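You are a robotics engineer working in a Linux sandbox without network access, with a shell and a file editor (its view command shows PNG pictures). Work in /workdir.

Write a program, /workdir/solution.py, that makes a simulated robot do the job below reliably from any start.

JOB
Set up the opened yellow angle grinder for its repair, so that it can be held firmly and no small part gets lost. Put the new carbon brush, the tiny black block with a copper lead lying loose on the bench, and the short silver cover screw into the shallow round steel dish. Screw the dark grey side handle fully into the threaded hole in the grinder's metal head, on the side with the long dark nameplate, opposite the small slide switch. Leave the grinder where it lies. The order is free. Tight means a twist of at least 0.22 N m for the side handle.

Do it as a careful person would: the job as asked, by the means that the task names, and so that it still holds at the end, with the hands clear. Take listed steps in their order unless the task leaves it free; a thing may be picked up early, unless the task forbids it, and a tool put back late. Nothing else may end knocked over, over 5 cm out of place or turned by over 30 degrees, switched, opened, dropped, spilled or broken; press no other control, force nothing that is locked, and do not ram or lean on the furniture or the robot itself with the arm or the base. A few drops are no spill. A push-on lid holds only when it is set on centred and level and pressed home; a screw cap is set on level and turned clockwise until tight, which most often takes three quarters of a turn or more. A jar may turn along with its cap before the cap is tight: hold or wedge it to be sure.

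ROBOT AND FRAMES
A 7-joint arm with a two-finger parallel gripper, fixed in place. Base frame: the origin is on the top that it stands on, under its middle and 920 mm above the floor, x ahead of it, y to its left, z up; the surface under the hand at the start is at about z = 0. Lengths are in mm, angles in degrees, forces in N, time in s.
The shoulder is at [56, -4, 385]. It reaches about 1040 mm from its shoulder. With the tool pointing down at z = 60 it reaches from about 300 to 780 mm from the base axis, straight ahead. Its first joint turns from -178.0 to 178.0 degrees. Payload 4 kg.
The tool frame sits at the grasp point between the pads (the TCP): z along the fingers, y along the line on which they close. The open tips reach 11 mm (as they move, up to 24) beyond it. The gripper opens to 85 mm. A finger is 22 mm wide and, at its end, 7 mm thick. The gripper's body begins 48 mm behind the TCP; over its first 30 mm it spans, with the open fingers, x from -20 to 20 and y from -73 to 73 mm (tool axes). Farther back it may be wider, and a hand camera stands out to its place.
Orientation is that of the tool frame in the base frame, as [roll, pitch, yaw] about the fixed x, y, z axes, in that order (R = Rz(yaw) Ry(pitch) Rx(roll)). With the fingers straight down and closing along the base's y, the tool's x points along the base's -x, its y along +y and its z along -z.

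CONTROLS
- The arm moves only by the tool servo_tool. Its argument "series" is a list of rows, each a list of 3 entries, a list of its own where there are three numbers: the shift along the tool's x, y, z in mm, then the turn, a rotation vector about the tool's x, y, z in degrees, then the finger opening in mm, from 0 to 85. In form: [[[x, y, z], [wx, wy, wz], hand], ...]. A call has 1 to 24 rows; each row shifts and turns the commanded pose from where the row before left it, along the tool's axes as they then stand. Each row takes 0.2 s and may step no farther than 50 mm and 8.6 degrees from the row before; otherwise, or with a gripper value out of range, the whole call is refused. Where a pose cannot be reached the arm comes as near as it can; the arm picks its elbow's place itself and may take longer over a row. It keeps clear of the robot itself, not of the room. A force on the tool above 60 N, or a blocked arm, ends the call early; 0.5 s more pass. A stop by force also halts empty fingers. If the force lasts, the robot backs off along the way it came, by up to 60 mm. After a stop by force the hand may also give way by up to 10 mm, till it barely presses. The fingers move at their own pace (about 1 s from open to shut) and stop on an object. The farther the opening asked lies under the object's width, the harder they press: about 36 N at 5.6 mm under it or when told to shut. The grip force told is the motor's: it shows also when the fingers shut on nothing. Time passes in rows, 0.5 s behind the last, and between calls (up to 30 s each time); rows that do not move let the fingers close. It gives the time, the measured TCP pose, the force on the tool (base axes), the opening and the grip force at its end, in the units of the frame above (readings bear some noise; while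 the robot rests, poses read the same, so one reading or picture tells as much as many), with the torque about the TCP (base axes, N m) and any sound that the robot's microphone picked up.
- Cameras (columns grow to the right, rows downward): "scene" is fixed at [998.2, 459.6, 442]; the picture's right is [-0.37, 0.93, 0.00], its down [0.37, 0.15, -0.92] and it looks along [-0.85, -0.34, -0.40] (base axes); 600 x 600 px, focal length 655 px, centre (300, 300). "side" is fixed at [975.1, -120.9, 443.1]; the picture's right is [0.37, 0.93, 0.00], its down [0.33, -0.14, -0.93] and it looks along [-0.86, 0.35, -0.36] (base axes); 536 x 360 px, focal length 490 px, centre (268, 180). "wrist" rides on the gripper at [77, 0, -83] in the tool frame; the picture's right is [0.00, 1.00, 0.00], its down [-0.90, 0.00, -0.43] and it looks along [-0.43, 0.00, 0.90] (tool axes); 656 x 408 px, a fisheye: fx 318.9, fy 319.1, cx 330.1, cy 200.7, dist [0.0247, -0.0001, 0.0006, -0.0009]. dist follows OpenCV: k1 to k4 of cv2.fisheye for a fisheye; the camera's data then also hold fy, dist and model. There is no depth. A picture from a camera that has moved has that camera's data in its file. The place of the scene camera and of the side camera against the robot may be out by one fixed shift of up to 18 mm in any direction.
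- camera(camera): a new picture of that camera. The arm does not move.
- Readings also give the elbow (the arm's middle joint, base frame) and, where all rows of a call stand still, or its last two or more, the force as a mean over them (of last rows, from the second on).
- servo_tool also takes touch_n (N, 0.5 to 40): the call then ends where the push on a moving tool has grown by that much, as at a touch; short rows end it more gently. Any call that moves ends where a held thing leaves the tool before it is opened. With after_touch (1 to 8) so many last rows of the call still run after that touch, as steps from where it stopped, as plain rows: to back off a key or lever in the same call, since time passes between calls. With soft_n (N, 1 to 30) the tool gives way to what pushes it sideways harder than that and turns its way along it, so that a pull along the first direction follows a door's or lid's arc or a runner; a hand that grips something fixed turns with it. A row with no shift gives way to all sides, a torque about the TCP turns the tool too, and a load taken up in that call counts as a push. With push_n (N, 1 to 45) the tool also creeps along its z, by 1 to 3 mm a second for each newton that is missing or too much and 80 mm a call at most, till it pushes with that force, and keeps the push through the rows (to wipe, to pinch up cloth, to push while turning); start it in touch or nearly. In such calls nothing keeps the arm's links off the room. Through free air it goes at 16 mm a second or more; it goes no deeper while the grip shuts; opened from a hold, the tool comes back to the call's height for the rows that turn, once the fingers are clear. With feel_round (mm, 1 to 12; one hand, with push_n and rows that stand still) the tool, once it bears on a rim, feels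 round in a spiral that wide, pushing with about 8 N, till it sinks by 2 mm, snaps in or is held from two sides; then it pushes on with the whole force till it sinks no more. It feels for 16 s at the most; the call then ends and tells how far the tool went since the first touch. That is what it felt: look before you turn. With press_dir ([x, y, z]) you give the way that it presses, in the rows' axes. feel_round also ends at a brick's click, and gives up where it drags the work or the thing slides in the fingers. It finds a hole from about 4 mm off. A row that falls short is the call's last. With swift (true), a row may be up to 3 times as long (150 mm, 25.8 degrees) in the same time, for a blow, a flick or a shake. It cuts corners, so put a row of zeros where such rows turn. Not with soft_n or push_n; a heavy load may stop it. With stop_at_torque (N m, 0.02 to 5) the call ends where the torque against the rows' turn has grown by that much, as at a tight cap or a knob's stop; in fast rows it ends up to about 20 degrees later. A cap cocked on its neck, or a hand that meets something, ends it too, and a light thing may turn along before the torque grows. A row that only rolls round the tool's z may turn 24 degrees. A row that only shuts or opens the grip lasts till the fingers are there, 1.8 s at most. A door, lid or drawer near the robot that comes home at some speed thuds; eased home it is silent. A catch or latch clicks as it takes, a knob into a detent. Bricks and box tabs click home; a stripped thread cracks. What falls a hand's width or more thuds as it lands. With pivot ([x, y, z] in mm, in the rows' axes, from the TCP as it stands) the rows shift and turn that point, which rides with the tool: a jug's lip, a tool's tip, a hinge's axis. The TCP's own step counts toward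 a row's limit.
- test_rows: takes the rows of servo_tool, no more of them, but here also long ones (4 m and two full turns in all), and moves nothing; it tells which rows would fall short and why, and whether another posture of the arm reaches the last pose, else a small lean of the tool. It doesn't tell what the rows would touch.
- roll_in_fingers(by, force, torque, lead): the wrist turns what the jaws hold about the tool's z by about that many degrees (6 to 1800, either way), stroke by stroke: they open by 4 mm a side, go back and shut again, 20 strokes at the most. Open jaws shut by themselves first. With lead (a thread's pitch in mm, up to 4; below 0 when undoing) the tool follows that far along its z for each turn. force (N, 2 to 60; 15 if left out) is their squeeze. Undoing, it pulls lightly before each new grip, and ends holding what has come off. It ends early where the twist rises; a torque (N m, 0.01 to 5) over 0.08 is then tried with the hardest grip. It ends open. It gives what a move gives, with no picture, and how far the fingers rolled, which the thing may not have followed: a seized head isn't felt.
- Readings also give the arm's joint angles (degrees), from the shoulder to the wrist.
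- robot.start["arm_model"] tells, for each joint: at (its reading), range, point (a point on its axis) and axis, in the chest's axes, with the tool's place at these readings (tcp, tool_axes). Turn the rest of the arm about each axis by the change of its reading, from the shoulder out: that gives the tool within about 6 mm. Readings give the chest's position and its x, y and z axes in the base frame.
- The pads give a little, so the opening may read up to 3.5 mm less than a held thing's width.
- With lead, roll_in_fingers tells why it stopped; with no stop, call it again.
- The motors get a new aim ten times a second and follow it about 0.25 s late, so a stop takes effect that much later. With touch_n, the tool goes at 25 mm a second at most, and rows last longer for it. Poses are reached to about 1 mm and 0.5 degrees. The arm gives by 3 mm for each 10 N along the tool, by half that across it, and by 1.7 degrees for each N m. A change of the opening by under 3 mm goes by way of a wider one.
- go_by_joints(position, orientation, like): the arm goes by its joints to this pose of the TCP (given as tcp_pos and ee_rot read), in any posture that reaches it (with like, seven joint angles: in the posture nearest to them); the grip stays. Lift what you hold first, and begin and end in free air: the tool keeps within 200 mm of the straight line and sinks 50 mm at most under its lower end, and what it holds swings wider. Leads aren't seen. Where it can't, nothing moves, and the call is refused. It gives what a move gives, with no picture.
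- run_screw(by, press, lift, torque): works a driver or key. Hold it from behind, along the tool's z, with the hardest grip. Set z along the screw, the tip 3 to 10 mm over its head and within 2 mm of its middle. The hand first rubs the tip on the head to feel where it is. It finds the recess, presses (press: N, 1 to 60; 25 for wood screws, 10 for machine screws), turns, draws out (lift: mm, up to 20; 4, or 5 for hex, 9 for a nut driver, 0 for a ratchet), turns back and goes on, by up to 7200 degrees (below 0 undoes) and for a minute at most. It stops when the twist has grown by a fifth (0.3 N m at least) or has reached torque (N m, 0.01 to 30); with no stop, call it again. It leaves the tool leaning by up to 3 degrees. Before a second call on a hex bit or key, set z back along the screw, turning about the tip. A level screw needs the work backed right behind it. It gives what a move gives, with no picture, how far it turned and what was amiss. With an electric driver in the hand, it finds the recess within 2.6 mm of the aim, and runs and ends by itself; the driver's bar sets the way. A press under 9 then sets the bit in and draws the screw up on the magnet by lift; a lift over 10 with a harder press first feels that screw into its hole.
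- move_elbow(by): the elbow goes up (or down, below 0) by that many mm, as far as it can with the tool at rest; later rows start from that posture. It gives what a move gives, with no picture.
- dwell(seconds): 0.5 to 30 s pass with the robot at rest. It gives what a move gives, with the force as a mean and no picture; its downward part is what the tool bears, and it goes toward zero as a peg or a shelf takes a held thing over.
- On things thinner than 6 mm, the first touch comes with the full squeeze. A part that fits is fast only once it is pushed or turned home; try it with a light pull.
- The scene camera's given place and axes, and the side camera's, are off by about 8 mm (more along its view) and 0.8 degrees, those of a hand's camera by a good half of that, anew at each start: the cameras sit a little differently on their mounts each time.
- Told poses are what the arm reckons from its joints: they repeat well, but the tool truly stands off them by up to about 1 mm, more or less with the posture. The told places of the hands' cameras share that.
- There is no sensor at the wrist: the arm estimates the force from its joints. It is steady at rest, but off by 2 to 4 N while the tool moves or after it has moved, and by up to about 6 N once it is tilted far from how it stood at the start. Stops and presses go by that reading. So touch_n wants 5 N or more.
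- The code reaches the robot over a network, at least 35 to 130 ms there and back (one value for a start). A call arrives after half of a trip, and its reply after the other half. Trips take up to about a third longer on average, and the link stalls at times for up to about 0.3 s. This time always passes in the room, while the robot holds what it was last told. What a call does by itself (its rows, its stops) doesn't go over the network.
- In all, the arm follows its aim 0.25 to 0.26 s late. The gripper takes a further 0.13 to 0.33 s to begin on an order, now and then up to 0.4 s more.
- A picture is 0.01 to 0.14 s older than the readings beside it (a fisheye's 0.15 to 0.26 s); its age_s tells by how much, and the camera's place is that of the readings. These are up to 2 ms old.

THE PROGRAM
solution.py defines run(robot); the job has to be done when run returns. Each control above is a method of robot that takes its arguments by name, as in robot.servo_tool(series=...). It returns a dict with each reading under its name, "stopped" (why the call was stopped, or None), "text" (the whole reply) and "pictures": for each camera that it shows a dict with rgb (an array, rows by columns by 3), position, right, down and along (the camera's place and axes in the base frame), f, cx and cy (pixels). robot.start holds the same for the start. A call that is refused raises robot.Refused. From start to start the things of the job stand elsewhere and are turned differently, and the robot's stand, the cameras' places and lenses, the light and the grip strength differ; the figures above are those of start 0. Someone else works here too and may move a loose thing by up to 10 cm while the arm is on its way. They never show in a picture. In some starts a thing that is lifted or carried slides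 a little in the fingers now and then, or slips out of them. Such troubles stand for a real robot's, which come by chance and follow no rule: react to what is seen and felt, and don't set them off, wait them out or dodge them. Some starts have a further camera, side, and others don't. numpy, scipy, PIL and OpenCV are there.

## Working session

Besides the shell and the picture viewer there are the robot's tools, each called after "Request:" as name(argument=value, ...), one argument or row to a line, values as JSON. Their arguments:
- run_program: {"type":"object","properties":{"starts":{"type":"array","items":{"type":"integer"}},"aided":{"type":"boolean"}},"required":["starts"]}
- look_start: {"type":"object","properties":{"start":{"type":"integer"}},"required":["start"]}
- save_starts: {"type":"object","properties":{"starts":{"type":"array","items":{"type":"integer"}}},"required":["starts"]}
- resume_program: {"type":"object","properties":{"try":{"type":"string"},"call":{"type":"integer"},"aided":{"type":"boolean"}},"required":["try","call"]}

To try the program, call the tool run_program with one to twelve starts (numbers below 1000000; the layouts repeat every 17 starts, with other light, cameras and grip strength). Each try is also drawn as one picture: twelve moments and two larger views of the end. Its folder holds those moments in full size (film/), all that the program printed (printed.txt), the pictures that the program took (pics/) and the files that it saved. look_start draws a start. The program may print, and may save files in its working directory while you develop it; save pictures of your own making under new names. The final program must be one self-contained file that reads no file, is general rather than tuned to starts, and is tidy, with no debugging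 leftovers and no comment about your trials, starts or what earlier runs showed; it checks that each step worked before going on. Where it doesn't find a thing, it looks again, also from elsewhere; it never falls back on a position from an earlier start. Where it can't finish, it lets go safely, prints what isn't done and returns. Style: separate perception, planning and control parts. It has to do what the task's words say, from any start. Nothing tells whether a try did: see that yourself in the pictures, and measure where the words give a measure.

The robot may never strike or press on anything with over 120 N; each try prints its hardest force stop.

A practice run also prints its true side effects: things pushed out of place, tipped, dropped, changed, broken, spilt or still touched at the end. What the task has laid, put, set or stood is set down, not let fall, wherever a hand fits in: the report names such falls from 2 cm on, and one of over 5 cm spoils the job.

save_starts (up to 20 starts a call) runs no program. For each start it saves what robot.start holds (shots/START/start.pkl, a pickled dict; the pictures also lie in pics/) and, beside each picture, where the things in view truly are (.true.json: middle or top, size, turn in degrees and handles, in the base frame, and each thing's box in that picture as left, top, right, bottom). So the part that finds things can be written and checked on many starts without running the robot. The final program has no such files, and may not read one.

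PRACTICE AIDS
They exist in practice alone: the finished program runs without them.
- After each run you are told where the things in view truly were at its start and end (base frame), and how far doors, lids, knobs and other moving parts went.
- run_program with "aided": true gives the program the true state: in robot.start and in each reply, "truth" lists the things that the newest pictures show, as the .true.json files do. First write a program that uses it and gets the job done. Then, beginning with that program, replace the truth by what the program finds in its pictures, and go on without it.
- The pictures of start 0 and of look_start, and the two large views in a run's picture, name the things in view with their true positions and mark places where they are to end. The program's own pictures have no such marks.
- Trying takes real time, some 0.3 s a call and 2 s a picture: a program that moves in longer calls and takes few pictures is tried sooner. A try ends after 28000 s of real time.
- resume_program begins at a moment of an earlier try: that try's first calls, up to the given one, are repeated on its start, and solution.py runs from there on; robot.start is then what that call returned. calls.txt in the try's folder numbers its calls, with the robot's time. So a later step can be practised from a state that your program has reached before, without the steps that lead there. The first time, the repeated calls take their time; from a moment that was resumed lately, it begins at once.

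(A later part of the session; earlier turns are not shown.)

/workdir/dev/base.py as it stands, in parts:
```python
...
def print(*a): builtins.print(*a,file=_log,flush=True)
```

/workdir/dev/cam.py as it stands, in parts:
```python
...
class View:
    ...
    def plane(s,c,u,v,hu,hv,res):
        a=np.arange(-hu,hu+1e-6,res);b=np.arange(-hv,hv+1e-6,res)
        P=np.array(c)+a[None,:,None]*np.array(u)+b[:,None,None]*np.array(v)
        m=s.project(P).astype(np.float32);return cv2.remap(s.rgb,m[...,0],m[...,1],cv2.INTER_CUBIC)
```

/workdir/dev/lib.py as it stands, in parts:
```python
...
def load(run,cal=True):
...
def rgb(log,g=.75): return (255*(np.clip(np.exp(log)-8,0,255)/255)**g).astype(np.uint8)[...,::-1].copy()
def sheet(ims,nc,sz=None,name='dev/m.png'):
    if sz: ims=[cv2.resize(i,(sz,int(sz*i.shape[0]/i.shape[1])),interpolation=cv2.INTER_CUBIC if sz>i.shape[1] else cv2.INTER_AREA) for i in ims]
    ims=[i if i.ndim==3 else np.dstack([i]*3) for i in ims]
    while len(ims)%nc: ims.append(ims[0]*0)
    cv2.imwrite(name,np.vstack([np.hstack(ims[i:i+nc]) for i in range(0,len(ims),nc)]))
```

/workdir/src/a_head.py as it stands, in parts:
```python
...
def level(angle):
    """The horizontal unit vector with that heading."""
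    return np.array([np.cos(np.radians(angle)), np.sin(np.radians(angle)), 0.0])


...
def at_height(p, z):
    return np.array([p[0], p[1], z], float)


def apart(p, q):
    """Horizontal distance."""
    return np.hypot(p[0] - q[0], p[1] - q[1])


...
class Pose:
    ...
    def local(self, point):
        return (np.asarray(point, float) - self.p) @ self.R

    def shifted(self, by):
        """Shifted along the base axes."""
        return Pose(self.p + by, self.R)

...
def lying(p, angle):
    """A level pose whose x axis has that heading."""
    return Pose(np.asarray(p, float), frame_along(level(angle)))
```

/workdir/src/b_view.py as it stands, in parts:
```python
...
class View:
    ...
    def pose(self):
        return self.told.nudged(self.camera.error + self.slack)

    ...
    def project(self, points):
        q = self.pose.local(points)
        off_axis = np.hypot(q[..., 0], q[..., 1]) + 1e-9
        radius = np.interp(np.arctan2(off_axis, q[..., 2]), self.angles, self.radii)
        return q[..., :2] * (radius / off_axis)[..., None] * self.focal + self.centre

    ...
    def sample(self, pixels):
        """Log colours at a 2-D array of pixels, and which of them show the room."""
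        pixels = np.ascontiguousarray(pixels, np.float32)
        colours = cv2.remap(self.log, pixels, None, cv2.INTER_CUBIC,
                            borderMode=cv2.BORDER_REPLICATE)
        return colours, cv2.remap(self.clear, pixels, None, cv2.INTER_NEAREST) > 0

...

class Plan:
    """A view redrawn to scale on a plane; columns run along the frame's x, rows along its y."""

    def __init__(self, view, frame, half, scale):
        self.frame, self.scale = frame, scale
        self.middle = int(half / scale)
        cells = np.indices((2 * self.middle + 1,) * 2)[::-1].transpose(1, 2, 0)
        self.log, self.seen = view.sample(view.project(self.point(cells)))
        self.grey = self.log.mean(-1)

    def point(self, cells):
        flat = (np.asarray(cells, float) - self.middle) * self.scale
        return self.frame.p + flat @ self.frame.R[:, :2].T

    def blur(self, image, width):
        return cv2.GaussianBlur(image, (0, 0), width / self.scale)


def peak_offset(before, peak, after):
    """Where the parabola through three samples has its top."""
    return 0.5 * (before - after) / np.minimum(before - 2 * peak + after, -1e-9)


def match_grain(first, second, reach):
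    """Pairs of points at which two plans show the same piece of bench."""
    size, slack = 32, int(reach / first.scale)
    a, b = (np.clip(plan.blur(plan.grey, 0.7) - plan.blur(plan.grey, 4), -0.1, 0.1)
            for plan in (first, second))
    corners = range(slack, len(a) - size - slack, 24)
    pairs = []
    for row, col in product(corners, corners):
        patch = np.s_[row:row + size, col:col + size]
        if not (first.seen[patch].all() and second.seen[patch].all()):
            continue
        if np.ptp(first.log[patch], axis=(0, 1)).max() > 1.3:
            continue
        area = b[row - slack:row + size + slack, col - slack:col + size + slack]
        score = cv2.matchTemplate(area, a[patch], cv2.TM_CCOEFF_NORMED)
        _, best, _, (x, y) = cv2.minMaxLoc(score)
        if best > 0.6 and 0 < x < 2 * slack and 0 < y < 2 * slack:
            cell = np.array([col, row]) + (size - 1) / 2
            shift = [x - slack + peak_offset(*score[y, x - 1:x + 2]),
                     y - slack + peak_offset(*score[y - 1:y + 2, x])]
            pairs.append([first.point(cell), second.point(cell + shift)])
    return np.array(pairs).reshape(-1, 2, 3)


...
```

View /workdir/dev/m.png

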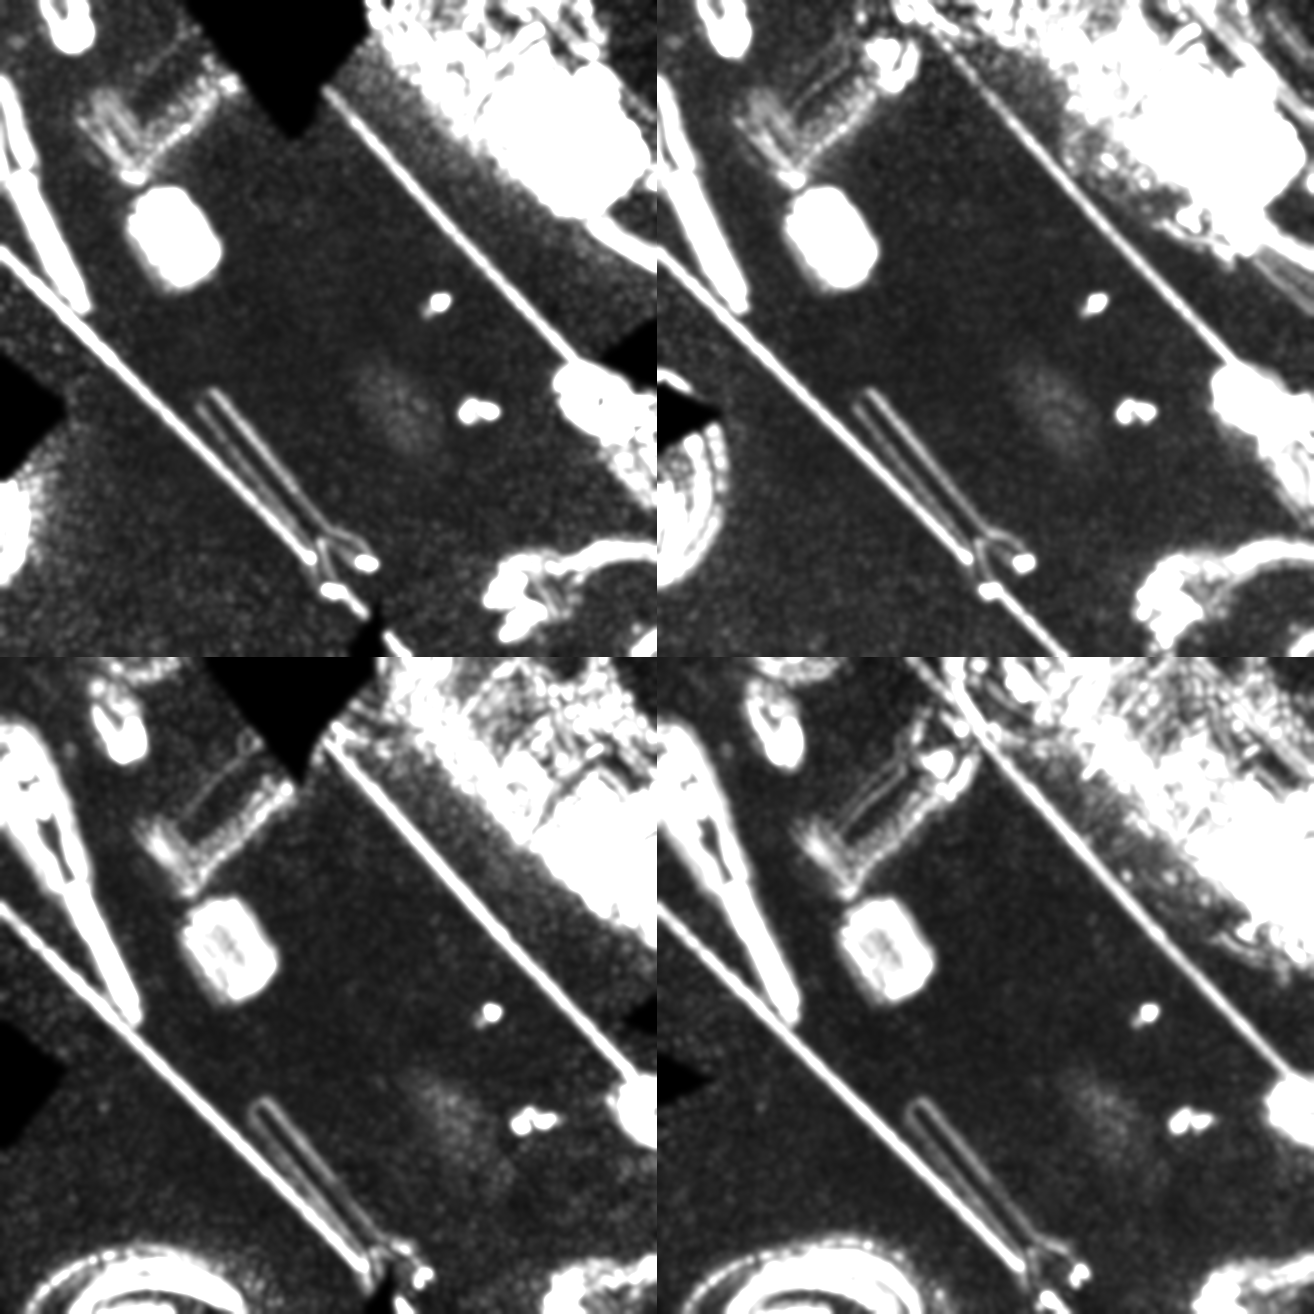

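```bash
cd /workdir && python3 - <<'E'
s=open('src/b_view.py').read()
i=s.index('class Plan');j=s.index('def peak_offset')
s=s[:i]+'''class Grid:
    """Square cells on a plane; columns run along the frame's x, rows along its y."""

    def __init__(self, frame, half, scale):
        self.frame, self.scale = frame, scale
        self.middle = int(half / scale)

    @property
    def points(self):
        return self.point(np.indices((2 * self.middle + 1,) * 2)[::-1].transpose(1, 2, 0))

    def point(self, cells):
        flat = (np.asarray(cells, float) - self.middle) * self.scale
        return self.frame.p + flat @ self.frame.R[:, :2].T

    def read(self, image, points):
        cells = self.frame.local(points)[..., 1::-1] / self.scale + self.middle
        values = ndimage.map_coordinates(image, cells.reshape(-1, 2).T, order=1, mode="nearest")
        return values.reshape(cells.shape[:-1])

    def blur(self, image, width):
        return cv2.GaussianBlur(np.float32(image), (0, 0), width / self.scale)

    def detail(self, image, fine, coarse):
        return self.blur(image, fine) - self.blur(image, coarse)

    def disc(self, radius):
        return cv2.getStructuringElement(cv2.MORPH_ELLIPSE, (2 * round(radius / self.scale) + 1,) * 2)

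    def peaks(self, image, spacing, least):
        """The image's local maxima above that value, highest first."""
        tops = ndimage.maximum_filter(image, 2 * round(spacing / self.scale) + 1)
        rows, cols = np.nonzero((image == tops) & (image > least))
        order = np.argsort(-image[rows, cols])
        return self.point(np.column_stack([cols, rows])[order])


class Plan(Grid):
    """A view redrawn to scale on a plane."""

    def __init__(self, view, frame, half, scale):
        super().__init__(frame, half, scale)
        self.log, self.seen = view.sample(view.project(self.points))
        self.grey = self.log.mean(-1)


'''+s[j:]
s=s.replace('''    a, b = (np.clip(plan.blur(plan.grey, 0.7) - plan.blur(plan.grey, 4), -0.1, 0.1)
            for plan in (first, second))''','''    a, b = (np.clip(plan.detail(plan.grey, 0.7, 4), -0.1, 0.1) for plan in (first, second))''')
open('src/b_view.py','w').write(s)
E
cat > src/c_parts.py <<'E'


# --------------------------------------------------- perception: small parts

COMPASS = np.arange(0, 360, 10.0)
AROUND = np.array([level(angle) for angle in COMPASS])


def warmth(log):
    """Low for grey things, middling for the wooden bench, high for yellow and brass."""
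    return log[..., 0] - log[..., 2]


def rings(centre, radii):
    return centre + np.multiply.outer(radii, AROUND)


class BenchMap(Grid):
    """Several views merged. They agree on the flat bench; where they don't, something lies."""

    def __init__(self, views, centre, half):
        super().__init__(lying(at_height(centre, 0), 0), half, 0.7)
        weights, grains, warmths, glints = [], [], [], []
        for view in views:
            flat = Plan(view, self.frame, half, self.scale)
            raised = Plan(view, self.frame.shifted(4 * UP), half, self.scale)
            sight = view.pose.p - self.points
            sharpness = sight[..., 2] / np.linalg.norm(sight, axis=-1) ** 3 * 250 ** 2
            seen = cv2.erode(np.uint8(flat.seen & raised.seen), self.disc(7))
            weights.append(sharpness * seen + 1e-6)
            seamless = cv2.morphologyEx(self.blur(flat.grey, 0.6), cv2.MORPH_CLOSE, self.disc(3))
            grains.append(self.detail(seamless, 0.5, 4))
            warmths.append(warmth(raised.log) - np.median(warmth(raised.log)))
            glints.append(self.detail(raised.log[..., 2], 1.0, 4))

        def mean(layers):
            return np.average(layers, 0, weights)

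        self.covered = np.sort(weights, 0)[-2] > 0.12
        self.relief = np.sqrt(self.blur(mean((grains - mean(grains)) ** 2), 2))
        self.warmth = mean(warmths)
        self.glint = mean(glints)
E
cat > dev/t.py <<'E'
exec(open('dev/lib.py').read())
ims=[]
for r in ('010_start8','010_start14'):
    S,cam=load('runs/'+r);t=time.time()
    M=BenchMap([s['v'] for s in S if s['tag'] in ('calib','survey')],[440,250],230);print(time.time()-t,np.median(M.relief))
    ims+=[np.clip(M.relief*3000*M.covered,0,255).astype(np.uint8),np.clip(128+M.warmth*350,0,255).astype(np.uint8),np.clip(128+M.glint*400,0,255).astype(np.uint8)]
sheet(ims,3,480)
E
rm -f dev/m.png; python3 dev/t.py
```

```text
1.235917568206787 0.01338097
1.046203374862671 0.0138862785
```

View /workdir/dev/m.png

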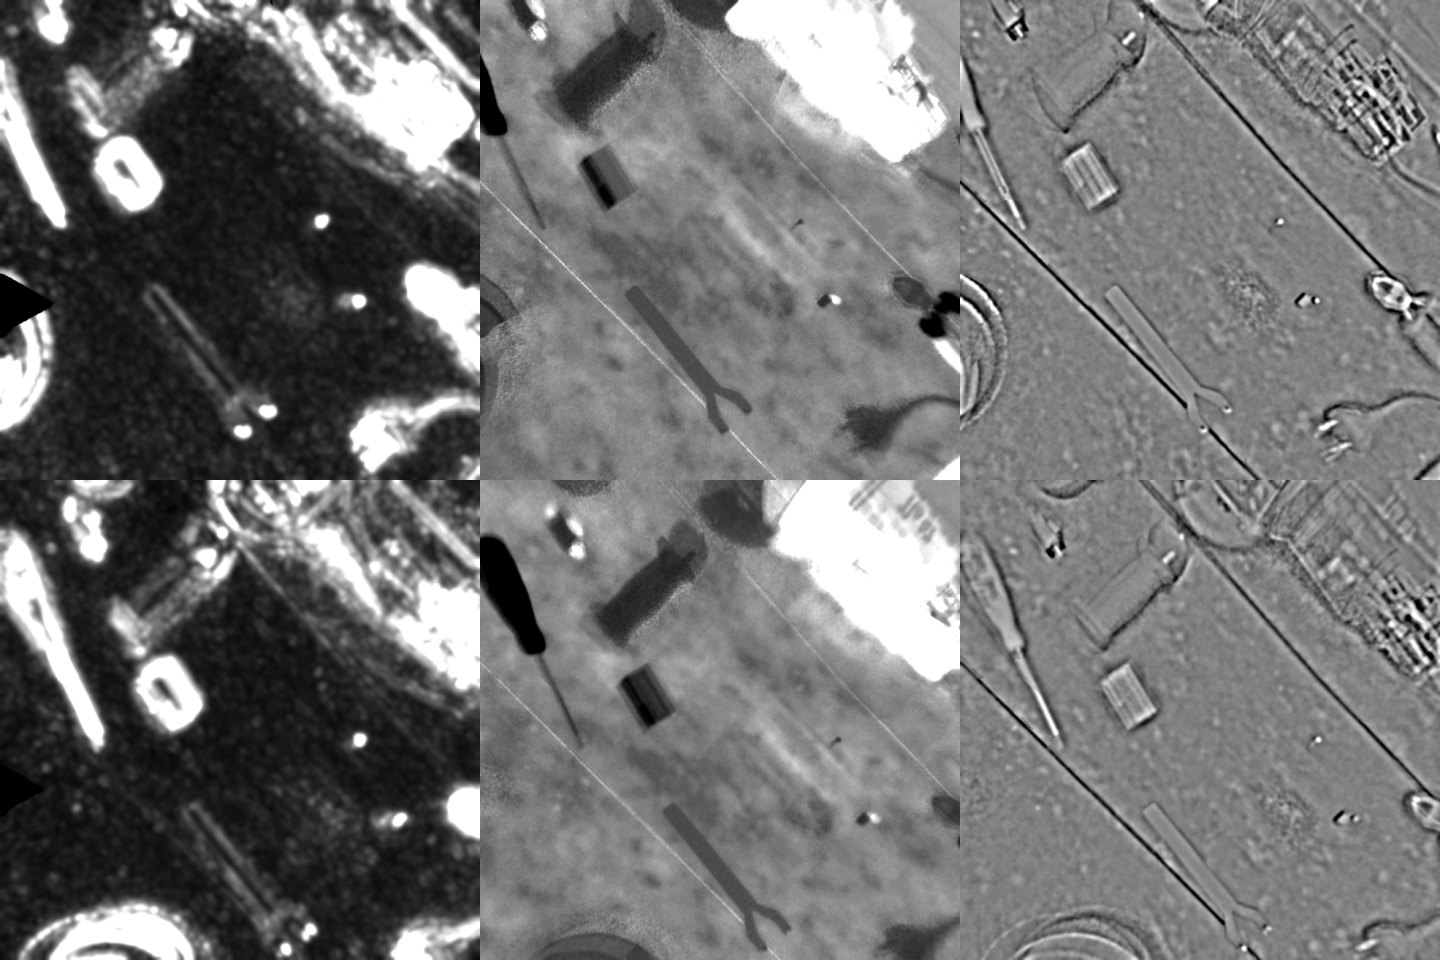

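```bash
cd /workdir && cat > dev/t.py <<'E'
exec(open('dev/lib.py').read())
ims=[]
ACROSS=np.cross(UP,AROUND)
def strips(centre,along,across):
    return centre+np.multiply.outer(np.asarray(along,float),AROUND)[:,None]+np.multiply.outer(np.asarray(across,float),ACROSS)
for r in ('010_start4','010_start8','010_start12','010_start14'):
    S,cam=load('runs/'+r);t=time.time()
    M=BenchMap([s['v'] for s in S if s['tag'] in ('calib','survey')],[400,270],330);print(r,time.time()-t,np.median(M.relief))
    T={};[T.update(s['T']) for s in S[:8]]
    W=M.blur(M.warmth,1)
    rows=[]
    for p in M.peaks(M.relief*M.covered,12,.035):
        ring=M.read(M.relief,rings(p,[20,24]));iso=M.read(M.relief,p)/np.percentile(ring,90)
        if iso<1.7: continue
        w0=np.median(M.read(W,rings(p,[16,20,24])))
        tab=M.read(W,rings(p,[0,1,2,3])).max()-w0
        block=w0-M.read(W,strips(p,[9,11,13,15],[-2,0,2])).mean((0,1))
        sh=M.read(W,strips(p,np.arange(3,12.),[-4.5,0,4.5])).mean(0);sh=np.minimum(sh[0],sh[2])-sh[1]
        wide=w0-M.read(W,strips(p,np.arange(5,26.,2),[-2,0,2])).mean((0,1))
        far=w0-M.read(W,strips(p,np.arange(16,28.,2),[-2,0,2])).mean((0,1))
        n=min(T,key=lambda n:apart(T[n]['centre'],p) if 'centre' in T[n] else 1e9)
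        print(' ',p[:2].round(),'rel %.3f iso %.1f w0 %.2f tab %.2f block %.2f@%d glint %.2f shank %.3f@%d wide %.3f far %.3f'%(M.read(M.relief,p),iso,w0,tab,block.max(),COMPASS[block.argmax()],M.read(M.glint,rings(p,[0,1,2,3])).max(),sh.max(),COMPASS[sh.argmax()],wide.max(),far[wide.argmax()]),n,round(apart(T[n]['centre'],p),1))
E
python3 dev/t.py
```

```text
010_start4 2.6575446128845215 0.009016501
  [652. 312.] rel 0.421 iso 2.4 w0 -0.16 tab -0.07 block 0.29@350 glint 0.25 shank 0.021@350 wide 0.246 far 0.300 diagonal pliers 26.7
  [564. 430.] rel 0.355 iso 2.2 w0 -0.05 tab -0.06 block 0.13@330 glint 0.41 shank 0.051@180 wide 0.142 far 0.164 grinder plug 16.2
  [611. 297.] rel 0.338 iso 1.8 w0 -0.03 tab -0.10 block 0.17@30 glint 0.35 shank 0.009@30 wide 0.163 far 0.167 diagonal pliers 62.4
  [264.  49.] rel 0.318 iso 5.0 w0 0.00 tab 0.51 block 0.24@240 glint 0.30 shank -0.010@220 wide 0.219 far 0.240 spare switch 11.2
  [262. 219.] rel 0.313 iso 2.0 w0 -0.00 tab -0.08 block 0.13@60 glint 0.41 shank 0.104@250 wide 0.116 far 0.104 brush box flap 78.0
  [230. 148.] rel 0.275 iso 1.8 w0 -0.00 tab -0.16 block 0.87@260 glint 0.17 shank 0.096@60 wide 0.886 far 0.933 flat screwdriver 1.2
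  [373.  54.] rel 0.239 iso 3.0 w0 -0.13 tab -0.04 block 0.11@140 glint 0.27 shank 0.027@130 wide 0.112 far 0.116 side handle 54.9
  [613. 160.] rel 0.227 iso 1.9 w0 0.59 tab 0.69 block 0.51@50 glint 0.21 shank 0.025@50 wide 0.442 far 0.584 worn carbon brush 49.4
  [385.  30.] rel 0.226 iso 2.7 w0 -0.12 tab 0.13 block 0.02@100 glint 0.26 shank 0.003@120 wide 0.022 far 0.040 worn grinding disc 69.5
  [319. 164.] rel 0.211 iso 1.7 w0 -0.01 tab 0.09 block 0.27@110 glint 0.12 shank 0.007@100 wide 0.248 far 0.282 brush box flap 34.3
  [519. 233.] rel 0.200 iso 23.2 w0 0.04 tab -0.04 block 0.05@140 glint 0.48 shank 0.080@150 wide 0.037 far 0.053 cover screw 7.3
  [287. -60.] rel 0.200 iso 1.8 w0 0.25 tab -0.09 block 0.42@290 glint 0.11 shank 0.022@310 wide 0.404 far 0.400 tape lock slider 7.4
  [387. -28.] rel 0.195 iso 2.5 w0 -0.02 tab 0.01 block 0.18@30 glint 0.29 shank 0.026@280 wide 0.166 far 0.197 guard clamp lever 54.2
  [556. 308.] rel 0.190 iso 13.7 w0 -0.01 tab 0.35 block 0.15@180 glint 0.36 shank 0.010@50 wide 0.049 far 0.035 new carbon brush 12.1
  [465. 414.] rel 0.174 iso 6.0 w0 0.02 tab -0.08 block 0.17@240 glint 0.31 shank 0.043@250 wide 0.156 far 0.154 pin spanner 79.1
  [441. 432.] rel 0.170 iso 5.9 w0 0.03 tab -0.05 block 0.18@250 glint 0.29 shank 0.036@260 wide 0.175 far 0.177 pin spanner 79.3
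  [283. 551.] rel 0.147 iso 2.4 w0 0.02 tab -0.01 block 0.06@230 glint 0.10 shank 0.004@230 wide 0.077 far 0.103 steel parts dish 109.7
  [241.   5.] rel 0.141 iso 2.1 w0 0.04 tab 0.24 block 0.14@50 glint 0.01 shank -0.013@200 wide 0.137 far 0.264 spare switch rocker 37.1
  [161. 509.] rel 0.139 iso 2.0 w0 -0.03 tab -0.02 block 0.12@310 glint 0.02 shank 0.006@190 wide 0.101 far 0.100 steel parts dish 126.4
  [149. 448.] rel 0.100 iso 2.0 w0 -0.03 tab 0.02 block 0.03@50 glint 0.04 shank 0.002@0 wide 0.043 far 0.055 steel parts dish 119.5
  [442.  24.] rel 0.095 iso 2.0 w0 -0.16 tab 0.03 block 0.04@190 glint 0.04 shank 0.012@340 wide 0.039 far 0.046 disc guard 14.8
  [168. -55.] rel 0.086 iso 1.8 w0 0.05 tab -0.05 block 0.20@90 glint 0.15 shank 0.076@80 wide 0.185 far 0.196 tape measure 105.7
  [528. -33.] rel 0.075 iso 1.7 w0 0.25 tab 0.20 block 0.12@0 glint 0.10 shank 0.090@250 wide 0.111 far 0.116 side handle thread 54.5
  [684. -34.] rel 0.075 iso 1.9 w0 0.08 tab 0.12 block 0.01@280 glint 0.06 shank 0.010@230 wide 0.003 far 0.004 worn carbon brush 192.4
  [722. -60.] rel 0.060 iso 2.0 w0 0.08 tab 0.00 block 0.01@0 glint -0.01 shank 0.003@150 wide 0.005 far 0.006 worn carbon brush 235.6
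  [383. 322.] rel 0.041 iso 1.8 w0 -0.10 tab 0.02 block 0.05@210 glint 0.09 shank 0.003@100 wide 0.052 far 0.052 pin spanner 45.3
010_start8 2.46812105178833 0.012983658
  [650. 311.] rel 0.496 iso 2.2 w0 -0.16 tab -0.05 block 0.31@340 glint 0.32 shank 0.027@100 wide 0.267 far 0.324 diagonal pliers 27.9
  [564. 430.] rel 0.450 iso 2.3 w0 -0.05 tab -0.03 block 0.16@10 glint 0.45 shank 0.069@180 wide 0.166 far 0.178 grinder plug 16.2
  [610. 296.] rel 0.409 iso 1.9 w0 -0.01 tab -0.10 block 0.17@40 glint 0.44 shank 0.016@40 wide 0.165 far 0.181 diagonal pliers 63.8
  [263.  50.] rel 0.394 iso 6.2 w0 0.00 tab 0.51 block 0.25@240 glint 0.37 shank -0.011@220 wide 0.214 far 0.253 spare switch 11.5
  [261. 220.] rel 0.368 iso 1.9 w0 -0.01 tab -0.07 block 0.12@60 glint 0.41 shank 0.098@250 wide 0.106 far 0.086 flat screwdriver 78.8
  [228. 147.] rel 0.281 iso 1.8 w0 -0.01 tab -0.27 block 0.90@260 glint 0.17 shank 0.046@70 wide 0.940 far 0.983 flat screwdriver 2.5
  [371.  55.] rel 0.278 iso 2.8 w0 -0.14 tab -0.03 block 0.11@130 glint 0.38 shank 0.051@320 wide 0.108 far 0.127 side handle 53.1
  [319. 164.] rel 0.269 iso 1.9 w0 -0.01 tab 0.09 block 0.27@120 glint 0.14 shank 0.024@110 wide 0.238 far 0.282 brush box flap 34.9
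  [384.  30.] rel 0.252 iso 2.7 w0 -0.14 tab 0.18 block 0.02@320 glint 0.29 shank 0.002@140 wide 0.026 far 0.080 worn grinding disc 70.6
  [555. 308.] rel 0.226 iso 11.8 w0 -0.01 tab 0.39 block 0.17@180 glint 0.45 shank 0.008@50 wide 0.052 far 0.042 new carbon brush 10.7
  [518. 233.] rel 0.216 iso 18.5 w0 0.05 tab -0.02 block 0.05@150 glint 0.57 shank 0.099@150 wide 0.041 far 0.062 cover screw 6.7
  [464. 414.] rel 0.214 iso 6.7 w0 0.02 tab -0.05 block 0.16@240 glint 0.28 shank 0.032@250 wide 0.153 far 0.153 pin spanner 78.0
  [283. -60.] rel 0.214 iso 1.9 w0 0.26 tab 0.17 block 0.42@310 glint 0.08 shank 0.026@20 wide 0.380 far 0.365 tape hook 7.4
  [440. 433.] rel 0.194 iso 6.2 w0 0.03 tab -0.03 block 0.17@250 glint 0.29 shank 0.039@270 wide 0.172 far 0.176 pin spanner 79.7
  [390. -37.] rel 0.177 iso 2.7 w0 -0.01 tab -0.01 block 0.15@50 glint 0.26 shank 0.013@320 wide 0.162 far 0.222 guard clamp lever 50.0
  [ 84. 451.] rel 0.174 iso 2.2 w0 -0.03 tab -0.06 block 0.05@330 glint 0.24 shank 0.061@210 wide 0.082 far 0.104 steel parts dish 129.7
  [240.   6.] rel 0.158 iso 1.8 w0 0.04 tab 0.27 block 0.20@60 glint 0.03 shank 0.004@260 wide 0.174 far 0.280 spare switch rocker 37.1
  [380. -12.] rel 0.153 iso 2.1 w0 -0.03 tab 0.01 block 0.19@350 glint 0.21 shank 0.010@350 wide 0.180 far 0.196 worn grinding disc 59.6
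  [234. 332.] rel 0.148 iso 1.7 w0 -0.05 tab 0.01 block 0.20@230 glint 0.20 shank 0.070@230 wide 0.200 far 0.202 steel parts dish 62.6
  [101. 446.] rel 0.143 iso 1.7 w0 -0.07 tab 0.05 block 0.05@240 glint 0.10 shank 0.015@170 wide 0.044 far 0.059 steel parts dish 114.3
  [441.  22.] rel 0.143 iso 2.7 w0 -0.19 tab 0.05 block 0.04@170 glint 0.16 shank 0.002@0 wide 0.030 far 0.032 disc guard 15.2
  [140. 473.] rel 0.125 iso 2.2 w0 -0.03 tab 0.03 block 0.07@280 glint 0.08 shank 0.008@60 wide 0.064 far 0.070 steel parts dish 116.9
  [677. -30.] rel 0.100 iso 2.0 w0 0.10 tab 0.17 block 0.01@240 glint 0.06 shank 0.023@230 wide -0.000 far -0.004 worn carbon brush 185.1
  [532. -34.] rel 0.093 iso 2.0 w0 0.27 tab 0.05 block 0.13@340 glint 0.10 shank 0.004@20 wide 0.122 far 0.122 side handle thread 58.9
  [224. 287.] rel 0.078 iso 4.8 w0 -0.06 tab 0.06 block 0.08@70 glint 0.03 shank 0.015@350 wide 0.107 far 0.139 steel parts dish 87.8
  [585. -30.] rel 0.069 iso 2.0 w0 0.09 tab 0.03 block 0.01@340 glint 0.05 shank 0.012@330 wide 0.015 far 0.012 side handle thread 110.1
  [718. -60.] rel 0.069 iso 2.2 w0 0.10 tab -0.00 block 0.02@250 glint -0.01 shank 0.006@140 wide 0.014 far 0.016 worn carbon brush 233.5
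  [99. 45.] rel 0.056 iso 2.0 w0 -0.16 tab 0.02 block 0.06@200 glint 0.20 shank 0.041@30 wide 0.053 far 0.061 spare switch 159.1
  [583. 523.] rel 0.054 iso 2.7 w0 -0.00 tab -0.02 block 0.07@150 glint 0.13 shank 0.014@30 wide 0.056 far 0.052 grinder plug 100.5
  [500. 135.] rel 0.054 iso 2.0 w0 0.06 tab 0.05 block 0.04@90 glint 0.05 shank 0.001@310 wide 0.042 far 0.060 grinder switch 33.3
  [200. 489.] rel 0.048 iso 2.3 w0 -0.04 tab 0.06 block 0.02@320 glint 0.10 shank 0.026@210 wide 0.015 far 0.026 steel parts dish 127.8
  [231. 518.] rel 0.044 iso 2.7 w0 0.00 tab 0.03 block 0.05@320 glint 0.09 shank 0.007@210 wide 0.041 far 0.063 steel parts dish 163.5
  [389. 330.] rel 0.042 iso 1.7 w0 -0.09 tab 0.00 block 0.07@70 glint 0.10 shank 0.003@70 wide 0.067 far 0.068 pin spanner 35.9
  [317. 523.] rel 0.036 iso 2.8 w0 -0.00 tab 0.06 block 0.06@180 glint 0.09 shank 0.002@90 wide 0.048 far 0.042 pin spanner 184.4
010_start12 2.376162052154541 0.008963869
  [651. 311.] rel 0.458 iso 2.1 w0 -0.16 tab -0.05 block 0.32@350 glint 0.32 shank 0.007@10 wide 0.263 far 0.320 diagonal pliers 27.5
  [264.  50.] rel 0.402 iso 5.4 w0 -0.01 tab 0.55 block 0.24@240 glint 0.41 shank -0.012@220 wide 0.206 far 0.235 spare switch 11.9
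  [611. 296.] rel 0.387 iso 2.0 w0 -0.02 tab -0.11 block 0.19@40 glint 0.33 shank 0.030@40 wide 0.185 far 0.191 diagonal pliers 63.3
  [564. 431.] rel 0.385 iso 1.9 w0 -0.05 tab -0.03 block 0.16@20 glint 0.44 shank 0.063@180 wide 0.165 far 0.186 grinder plug 16.6
  [261. 219.] rel 0.328 iso 1.8 w0 -0.01 tab -0.07 block 0.12@60 glint 0.33 shank 0.080@250 wide 0.104 far 0.075 flat screwdriver 78.5
  [373.  54.] rel 0.265 iso 2.6 w0 -0.14 tab -0.03 block 0.11@140 glint 0.35 shank 0.032@130 wide 0.110 far 0.118 side handle 54.5
  [320. 164.] rel 0.238 iso 1.9 w0 -0.02 tab 0.10 block 0.29@110 glint 0.06 shank -0.011@280 wide 0.261 far 0.289 brush box flap 34.6
  [352. 208.] rel 0.233 iso 1.8 w0 -0.04 tab -0.02 block 0.25@170 glint 0.29 shank 0.030@250 wide 0.271 far 0.321 brush box flap 20.8
  [159. 217.] rel 0.223 iso 1.7 w0 -0.06 tab 0.01 block 0.13@150 glint 0.33 shank 0.006@150 wide 0.119 far 0.129 steel parts dish 62.1
  [387. -27.] rel 0.219 iso 2.6 w0 -0.03 tab 0.02 block 0.19@30 glint 0.34 shank 0.041@290 wide 0.178 far 0.205 guard clamp lever 55.1
  [385.  31.] rel 0.217 iso 2.4 w0 -0.14 tab 0.16 block 0.01@110 glint 0.29 shank 0.000@120 wide 0.023 far 0.042 worn grinding disc 70.9
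  [555. 309.] rel 0.206 iso 13.4 w0 -0.01 tab 0.35 block 0.17@180 glint 0.43 shank 0.013@50 wide 0.056 far 0.041 new carbon brush 11.4
  [519. 233.] rel 0.203 iso 19.3 w0 0.04 tab -0.03 block 0.06@150 glint 0.51 shank 0.101@150 wide 0.036 far 0.055 cover screw 7.3
  [471. 415.] rel 0.167 iso 6.1 w0 0.01 tab 0.02 block 0.17@220 glint 0.30 shank 0.040@210 wide 0.166 far 0.166 pin spanner 84.7
  [448. 434.] rel 0.164 iso 5.0 w0 0.03 tab 0.11 block 0.18@230 glint 0.32 shank 0.058@220 wide 0.175 far 0.173 pin spanner 83.8
  [240.   5.] rel 0.140 iso 2.0 w0 0.02 tab 0.24 block 0.14@50 glint 0.02 shank -0.005@280 wide 0.135 far 0.265 spare switch rocker 37.6
  [441.  24.] rel 0.120 iso 2.2 w0 -0.18 tab 0.02 block 0.05@200 glint 0.05 shank 0.005@180 wide 0.044 far 0.048 disc guard 16.3
  [164. -47.] rel 0.119 iso 1.7 w0 0.05 tab -0.04 block 0.22@90 glint 0.24 shank 0.086@320 wide 0.193 far 0.184 tape measure 107.8
  [684. -23.] rel 0.104 iso 2.9 w0 0.08 tab 0.22 block 0.01@340 glint 0.07 shank 0.005@230 wide -0.007 far 0.009 worn carbon brush 183.8
  [534. -33.] rel 0.091 iso 1.8 w0 0.23 tab 0.08 block 0.14@330 glint 0.09 shank 0.045@340 wide 0.125 far 0.121 side handle thread 59.9
  [110. 172.] rel 0.085 iso 2.5 w0 0.07 tab -0.04 block 0.14@140 glint 0.22 shank 0.009@200 wide 0.129 far 0.139 steel parts dish 97.0
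  [730. -48.] rel 0.073 iso 1.8 w0 0.08 tab 0.00 block 0.02@260 glint 0.04 shank 0.007@140 wide 0.018 far 0.019 worn carbon brush 231.9
  [644.  31.] rel 0.067 iso 2.0 w0 0.06 tab -0.00 block 0.04@70 glint 0.01 shank 0.007@90 wide 0.030 far 0.030 worn carbon brush 116.2
  [584. -30.] rel 0.058 iso 1.8 w0 0.07 tab 0.01 block 0.03@70 glint 0.05 shank 0.004@340 wide 0.019 far 0.020 side handle thread 109.4
  [556. 546.] rel 0.048 iso 2.7 w0 0.05 tab 0.06 block 0.08@310 glint 0.12 shank 0.022@80 wide 0.082 far 0.116 grinder plug 125.6
  [584. 523.] rel 0.046 iso 2.5 w0 -0.00 tab -0.02 block 0.07@150 glint 0.13 shank 0.012@40 wide 0.057 far 0.055 grinder plug 100.5
  [98. 52.] rel 0.045 iso 1.9 w0 -0.18 tab 0.03 block 0.03@280 glint 0.15 shank 0.009@220 wide 0.031 far 0.034 spare switch 160.9
  [386. 325.] rel 0.043 iso 1.7 w0 -0.10 tab 0.01 block 0.06@210 glint 0.10 shank 0.006@310 wide 0.058 far 0.058 pin spanner 40.9
  [571. 516.] rel 0.043 iso 2.1 w0 -0.01 tab -0.02 block 0.06@90 glint 0.08 shank 0.008@220 wide 0.048 far 0.044 grinder plug 93.1
  [362. 297.] rel 0.039 iso 1.8 w0 -0.11 tab 0.02 block 0.05@70 glint 0.12 shank 0.002@60 wide 0.054 far 0.054 pin spanner 78.3
010_start14 2.232051134109497 0.012948404
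  [688. 350.] rel 0.389 iso 2.2 w0 -0.16 tab -0.08 block 0.29@350 glint 0.22 shank 0.021@350 wide 0.237 far 0.295 diagonal pliers 23.7
  [303.  82.] rel 0.351 iso 4.4 w0 -0.00 tab 0.45 block 0.23@210 glint 0.30 shank 0.018@220 wide 0.222 far 0.240 spare switch 13.4
  [607. 466.] rel 0.342 iso 2.2 w0 -0.09 tab -0.07 block 0.12@30 glint 0.27 shank 0.042@180 wide 0.120 far 0.130 grinder plug 10.5
  [297. 253.] rel 0.321 iso 2.4 w0 -0.02 tab -0.09 block 0.13@250 glint 0.40 shank 0.126@250 wide 0.128 far 0.119 flat screwdriver 76.8
  [266. 185.] rel 0.273 iso 1.9 w0 -0.01 tab -0.16 block 0.87@260 glint 0.17 shank 0.099@70 wide 0.882 far 0.906 flat screwdriver 2.3
  [390. 498.] rel 0.270 iso 2.2 w0 -0.04 tab -0.03 block 0.12@210 glint 0.12 shank 0.004@190 wide 0.122 far 0.136 steel parts dish 59.4
  [294. -34.] rel 0.252 iso 2.1 w0 0.20 tab 0.13 block 0.25@270 glint 0.24 shank 0.027@90 wide 0.181 far 0.151 tape hook 22.8
  [410.  93.] rel 0.223 iso 2.5 w0 -0.14 tab -0.05 block 0.11@130 glint 0.29 shank 0.034@340 wide 0.107 far 0.110 side handle 52.9
  [651. 199.] rel 0.222 iso 1.9 w0 0.54 tab 0.74 block 0.47@60 glint 0.26 shank 0.020@60 wide 0.392 far 0.502 worn carbon brush 53.2
  [423.  70.] rel 0.204 iso 2.4 w0 -0.14 tab 0.16 block 0.01@320 glint 0.31 shank 0.001@120 wide 0.022 far 0.049 disc guard 69.0
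  [365. 567.] rel 0.188 iso 1.8 w0 -0.11 tab 0.01 block 0.08@190 glint 0.10 shank 0.009@50 wide 0.070 far 0.087 steel parts dish 73.2
  [493.  38.] rel 0.185 iso 2.0 w0 0.21 tab 0.06 block 0.22@180 glint 0.10 shank 0.005@40 wide 0.249 far 0.377 disc guard 12.4
  [555. 270.] rel 0.185 iso 14.4 w0 0.06 tab -0.02 block 0.05@150 glint 0.51 shank 0.091@160 wide 0.038 far 0.024 cover screw 7.0
  [592. 346.] rel 0.176 iso 7.0 w0 0.00 tab 0.27 block 0.12@180 glint 0.25 shank 0.013@50 wide 0.051 far 0.055 new carbon brush 12.6
  [569. -60.] rel 0.175 iso 2.7 w0 0.01 tab -0.01 block 0.02@270 glint 0.09 shank 0.016@270 wide 0.017 far 0.017 guard clamp lever 108.5
  [246. 579.] rel 0.170 iso 1.8 w0 -0.06 tab -0.03 block 0.05@250 glint 0.11 shank 0.015@250 wide 0.042 far 0.028 steel parts dish 115.0
  [420.  25.] rel 0.166 iso 2.3 w0 -0.06 tab 0.04 block 0.08@40 glint 0.11 shank 0.017@180 wide 0.100 far 0.144 worn grinding disc 56.4
  [484. 470.] rel 0.163 iso 4.6 w0 0.05 tab 0.06 block 0.18@220 glint 0.45 shank 0.053@220 wide 0.175 far 0.183 pin spanner 84.3
  [508. 451.] rel 0.161 iso 5.6 w0 0.03 tab 0.02 block 0.17@220 glint 0.25 shank 0.060@210 wide 0.169 far 0.174 pin spanner 85.6
  [278.  44.] rel 0.152 iso 1.8 w0 0.03 tab 0.26 block 0.11@40 glint 0.04 shank -0.007@260 wide 0.107 far 0.260 spare switch 33.9
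  [535.   7.] rel 0.121 iso 1.8 w0 0.32 tab -0.01 block 0.34@250 glint 0.24 shank 0.076@250 wide 0.296 far 0.243 spindle lock button 43.8
  [509. -53.] rel 0.117 iso 1.9 w0 -0.04 tab 0.11 block 0.14@100 glint 0.10 shank -0.000@150 wide 0.162 far 0.233 guard clamp lever 56.9
  [222. 529.] rel 0.116 iso 2.2 w0 -0.06 tab 0.05 block 0.00@110 glint 0.08 shank 0.004@40 wide 0.001 far 0.014 steel parts dish 112.1
  [693. -20.] rel 0.085 iso 2.1 w0 0.10 tab 0.14 block 0.00@270 glint 0.06 shank 0.007@230 wide 0.000 far 0.011 angle grinder 185.5
  [101.  45.] rel 0.055 iso 1.8 w0 -0.17 tab 0.01 block 0.03@130 glint 0.12 shank 0.017@130 wide 0.028 far 0.038 spare switch 194.1
  [ 82. 119.] rel 0.054 iso 1.9 w0 0.15 tab 0.12 block 0.01@240 glint 0.01 shank 0.022@30 wide 0.031 far 0.065 flat screwdriver 195.4
  [466. 444.] rel 0.049 iso 1.8 w0 -0.00 tab 0.01 block 0.14@270 glint 0.12 shank 0.056@280 wide 0.137 far 0.140 pin spanner 53.4
  [284. 334.] rel 0.040 iso 3.4 w0 -0.03 tab 0.11 block 0.05@350 glint 0.16 shank 0.000@250 wide 0.041 far 0.047 brush box flap 136.0
  [369. -54.] rel 0.039 iso 2.2 w0 0.05 tab 0.01 block 0.02@280 glint 0.12 shank 0.029@280 wide 0.019 far 0.017 solder spool 44.5
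  [198. 477.] rel 0.036 iso 2.0 w0 -0.00 tab 0.04 block 0.03@180 glint 0.02 shank 0.009@340 wide 0.013 far 0.006 steel parts dish 134.9
```

```bash
cd /workdir && cat > dev/t.py <<'E'
exec(open('dev/lib.py').read())
ims=[]
for r in ('010_start4','010_start8','010_start12','010_start14'):
    S,cam=load('runs/'+r)
    D=S[8]['T']['steel parts dish'];print(D['centre'],D['size'])
    for i in (2,8,14,22):
        P=Plan(S[i]['v'],lying(at_height(D['centre'],42),0),90,.55)
        im=rgb(P.log);im[~P.seen]//=3;ims.append(im)
    for z in (42,14):
        P=Plan(S[8]['v'],lying(at_height(D['centre'],z),0),90,.55)
        R=np.arange(68,80,1.) if z>20 else np.arange(54,66.)
        print(z,R[0],np.median(P.read(P.grey,rings(P.frame.p,R)),1))
sheet(ims,4)
E
rm -f dev/m.png; python3 dev/t.py
```

```text
[268.0, 442.0, 21.0] [150.0, 146.0, 42.0]
42 68.0 [4.46 4.56 4.66 4.6  4.59 4.77 4.96 4.82 4.6  4.48 4.45 4.47]
14 54.0 [5.54 5.53 5.53 5.54 5.56 5.56 5.57 5.54 5.38 5.13 4.74 4.56]
[180.0, 363.0, 21.0] [150.0, 146.0, 42.0]
42 68.0 [3.92 3.97 4.14 4.23 4.07 4.19 4.52 4.34 4.04 3.9  3.93 3.96]
14 54.0 [5.07 5.07 5.08 5.1  5.15 5.2  5.2  5.22 5.09 4.56 4.01 3.85]
[124.0, 268.0, 21.0] [150.0, 146.0, 42.0]
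42 68.0 [4.3  4.37 4.45 4.49 4.45 4.38 4.68 4.66 4.29 4.29 4.33 4.35]
14 54.0 [4.97 4.93 4.89 4.83 4.81 4.89 4.97 5.02 5.13 4.73 4.16 4.2 ]
[331.0, 502.0, 21.0] [150.0, 146.0, 42.0]
42 68.0 [4.52 4.62 4.7  4.64 4.6  4.82 4.95 4.88 4.59 4.47 4.45 4.47]
14 54.0 [5.53 5.55 5.55 5.55 5.56 5.56 5.56 5.49 5.37 5.15 4.86 4.6 ]
```

View /workdir/dev/m.png

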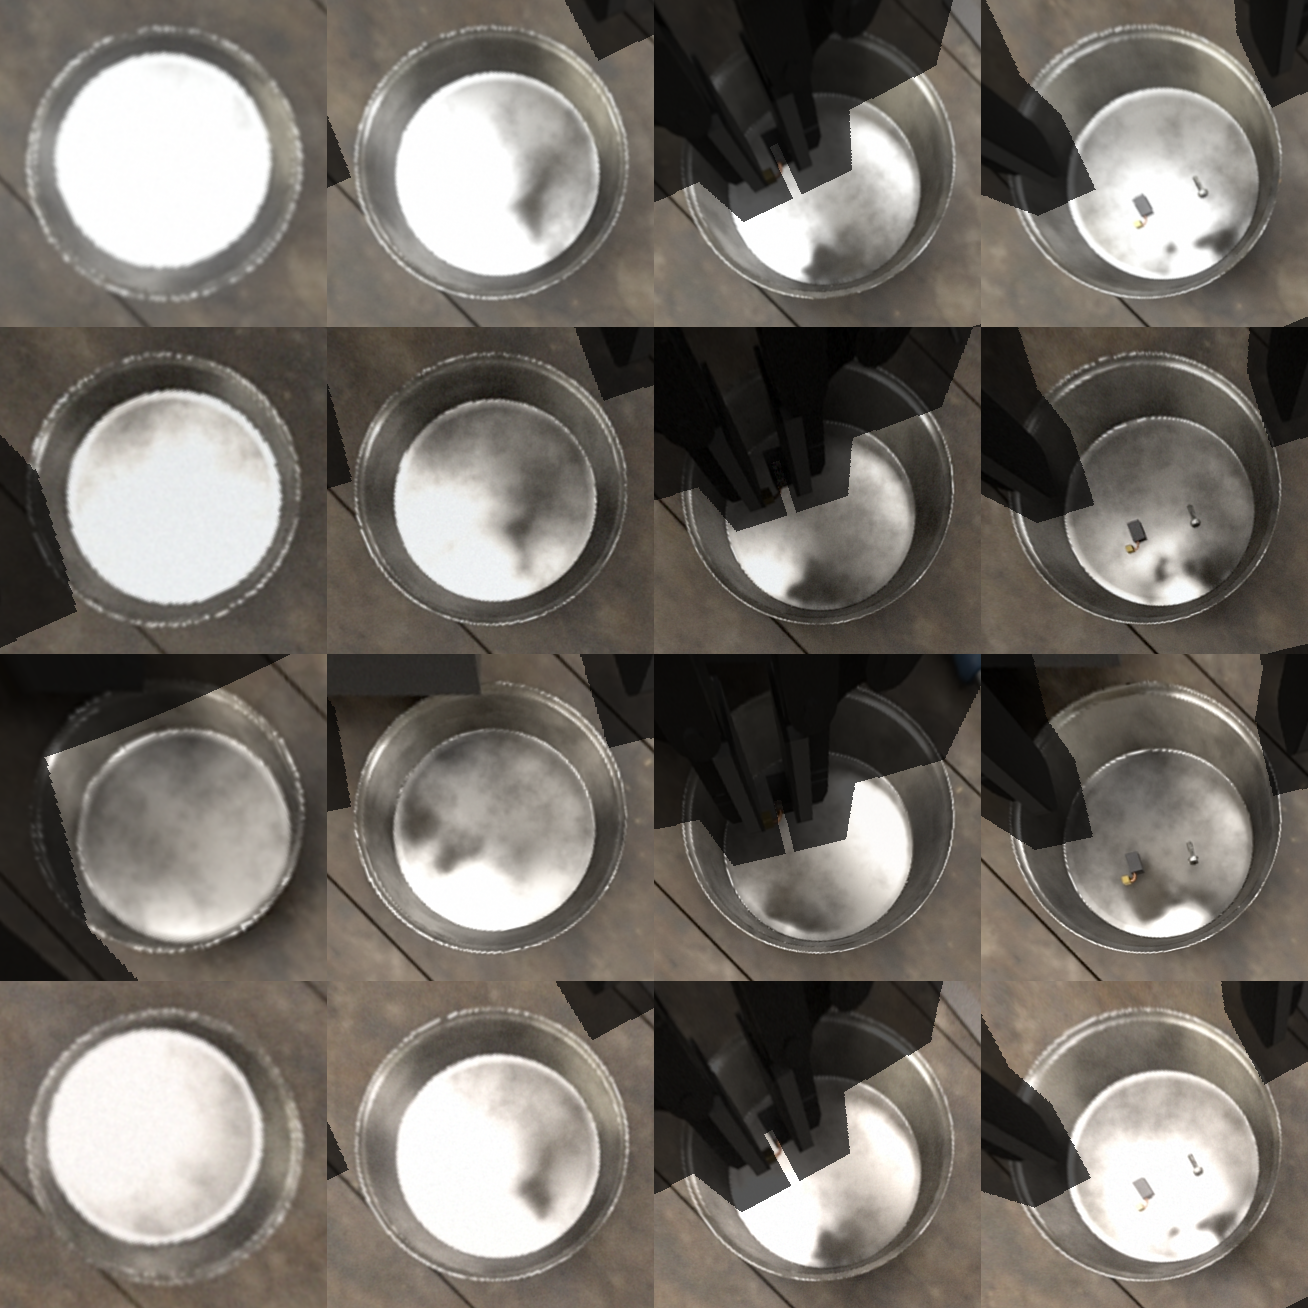

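```bash
cd /workdir && cat > dev/t.py <<'E'
exec(open('dev/lib.py').read())
ims=[];u=level(-45)
for r in ('010_start4','010_start8','010_start12'):
    S,cam=load('runs/'+r)
    H=np.array(S[25]['T']['side handle thread']['centre'])+3.5*u
    for i in (25,26,27,28,31):
        P=Plan(S[i]['v'],Pose(H,np.column_stack([np.cross(UP,u),-UP,-u])),14,.1)
        im=rgb(P.log)
        for a in range(0,360,30):
            for R in (3.4,7): cv2.circle(im,tuple((140+10*R*level(a)[:2]).astype(int)),1,(0,255,0),-1)
        ims.append(im)
S,cam=load('runs/004_start0')
for s in (S[1],S[2],*load('runs/003_start0')[0][4:7]):
    P=Plan(s['v'],Pose(H,np.column_stack([np.cross(UP,u),-UP,-u])),14,.1);ims.append(rgb(P.log))
sheet(ims,5)
E
rm -f dev/m.png; python3 dev/t.py
```

```text
(no output)
```

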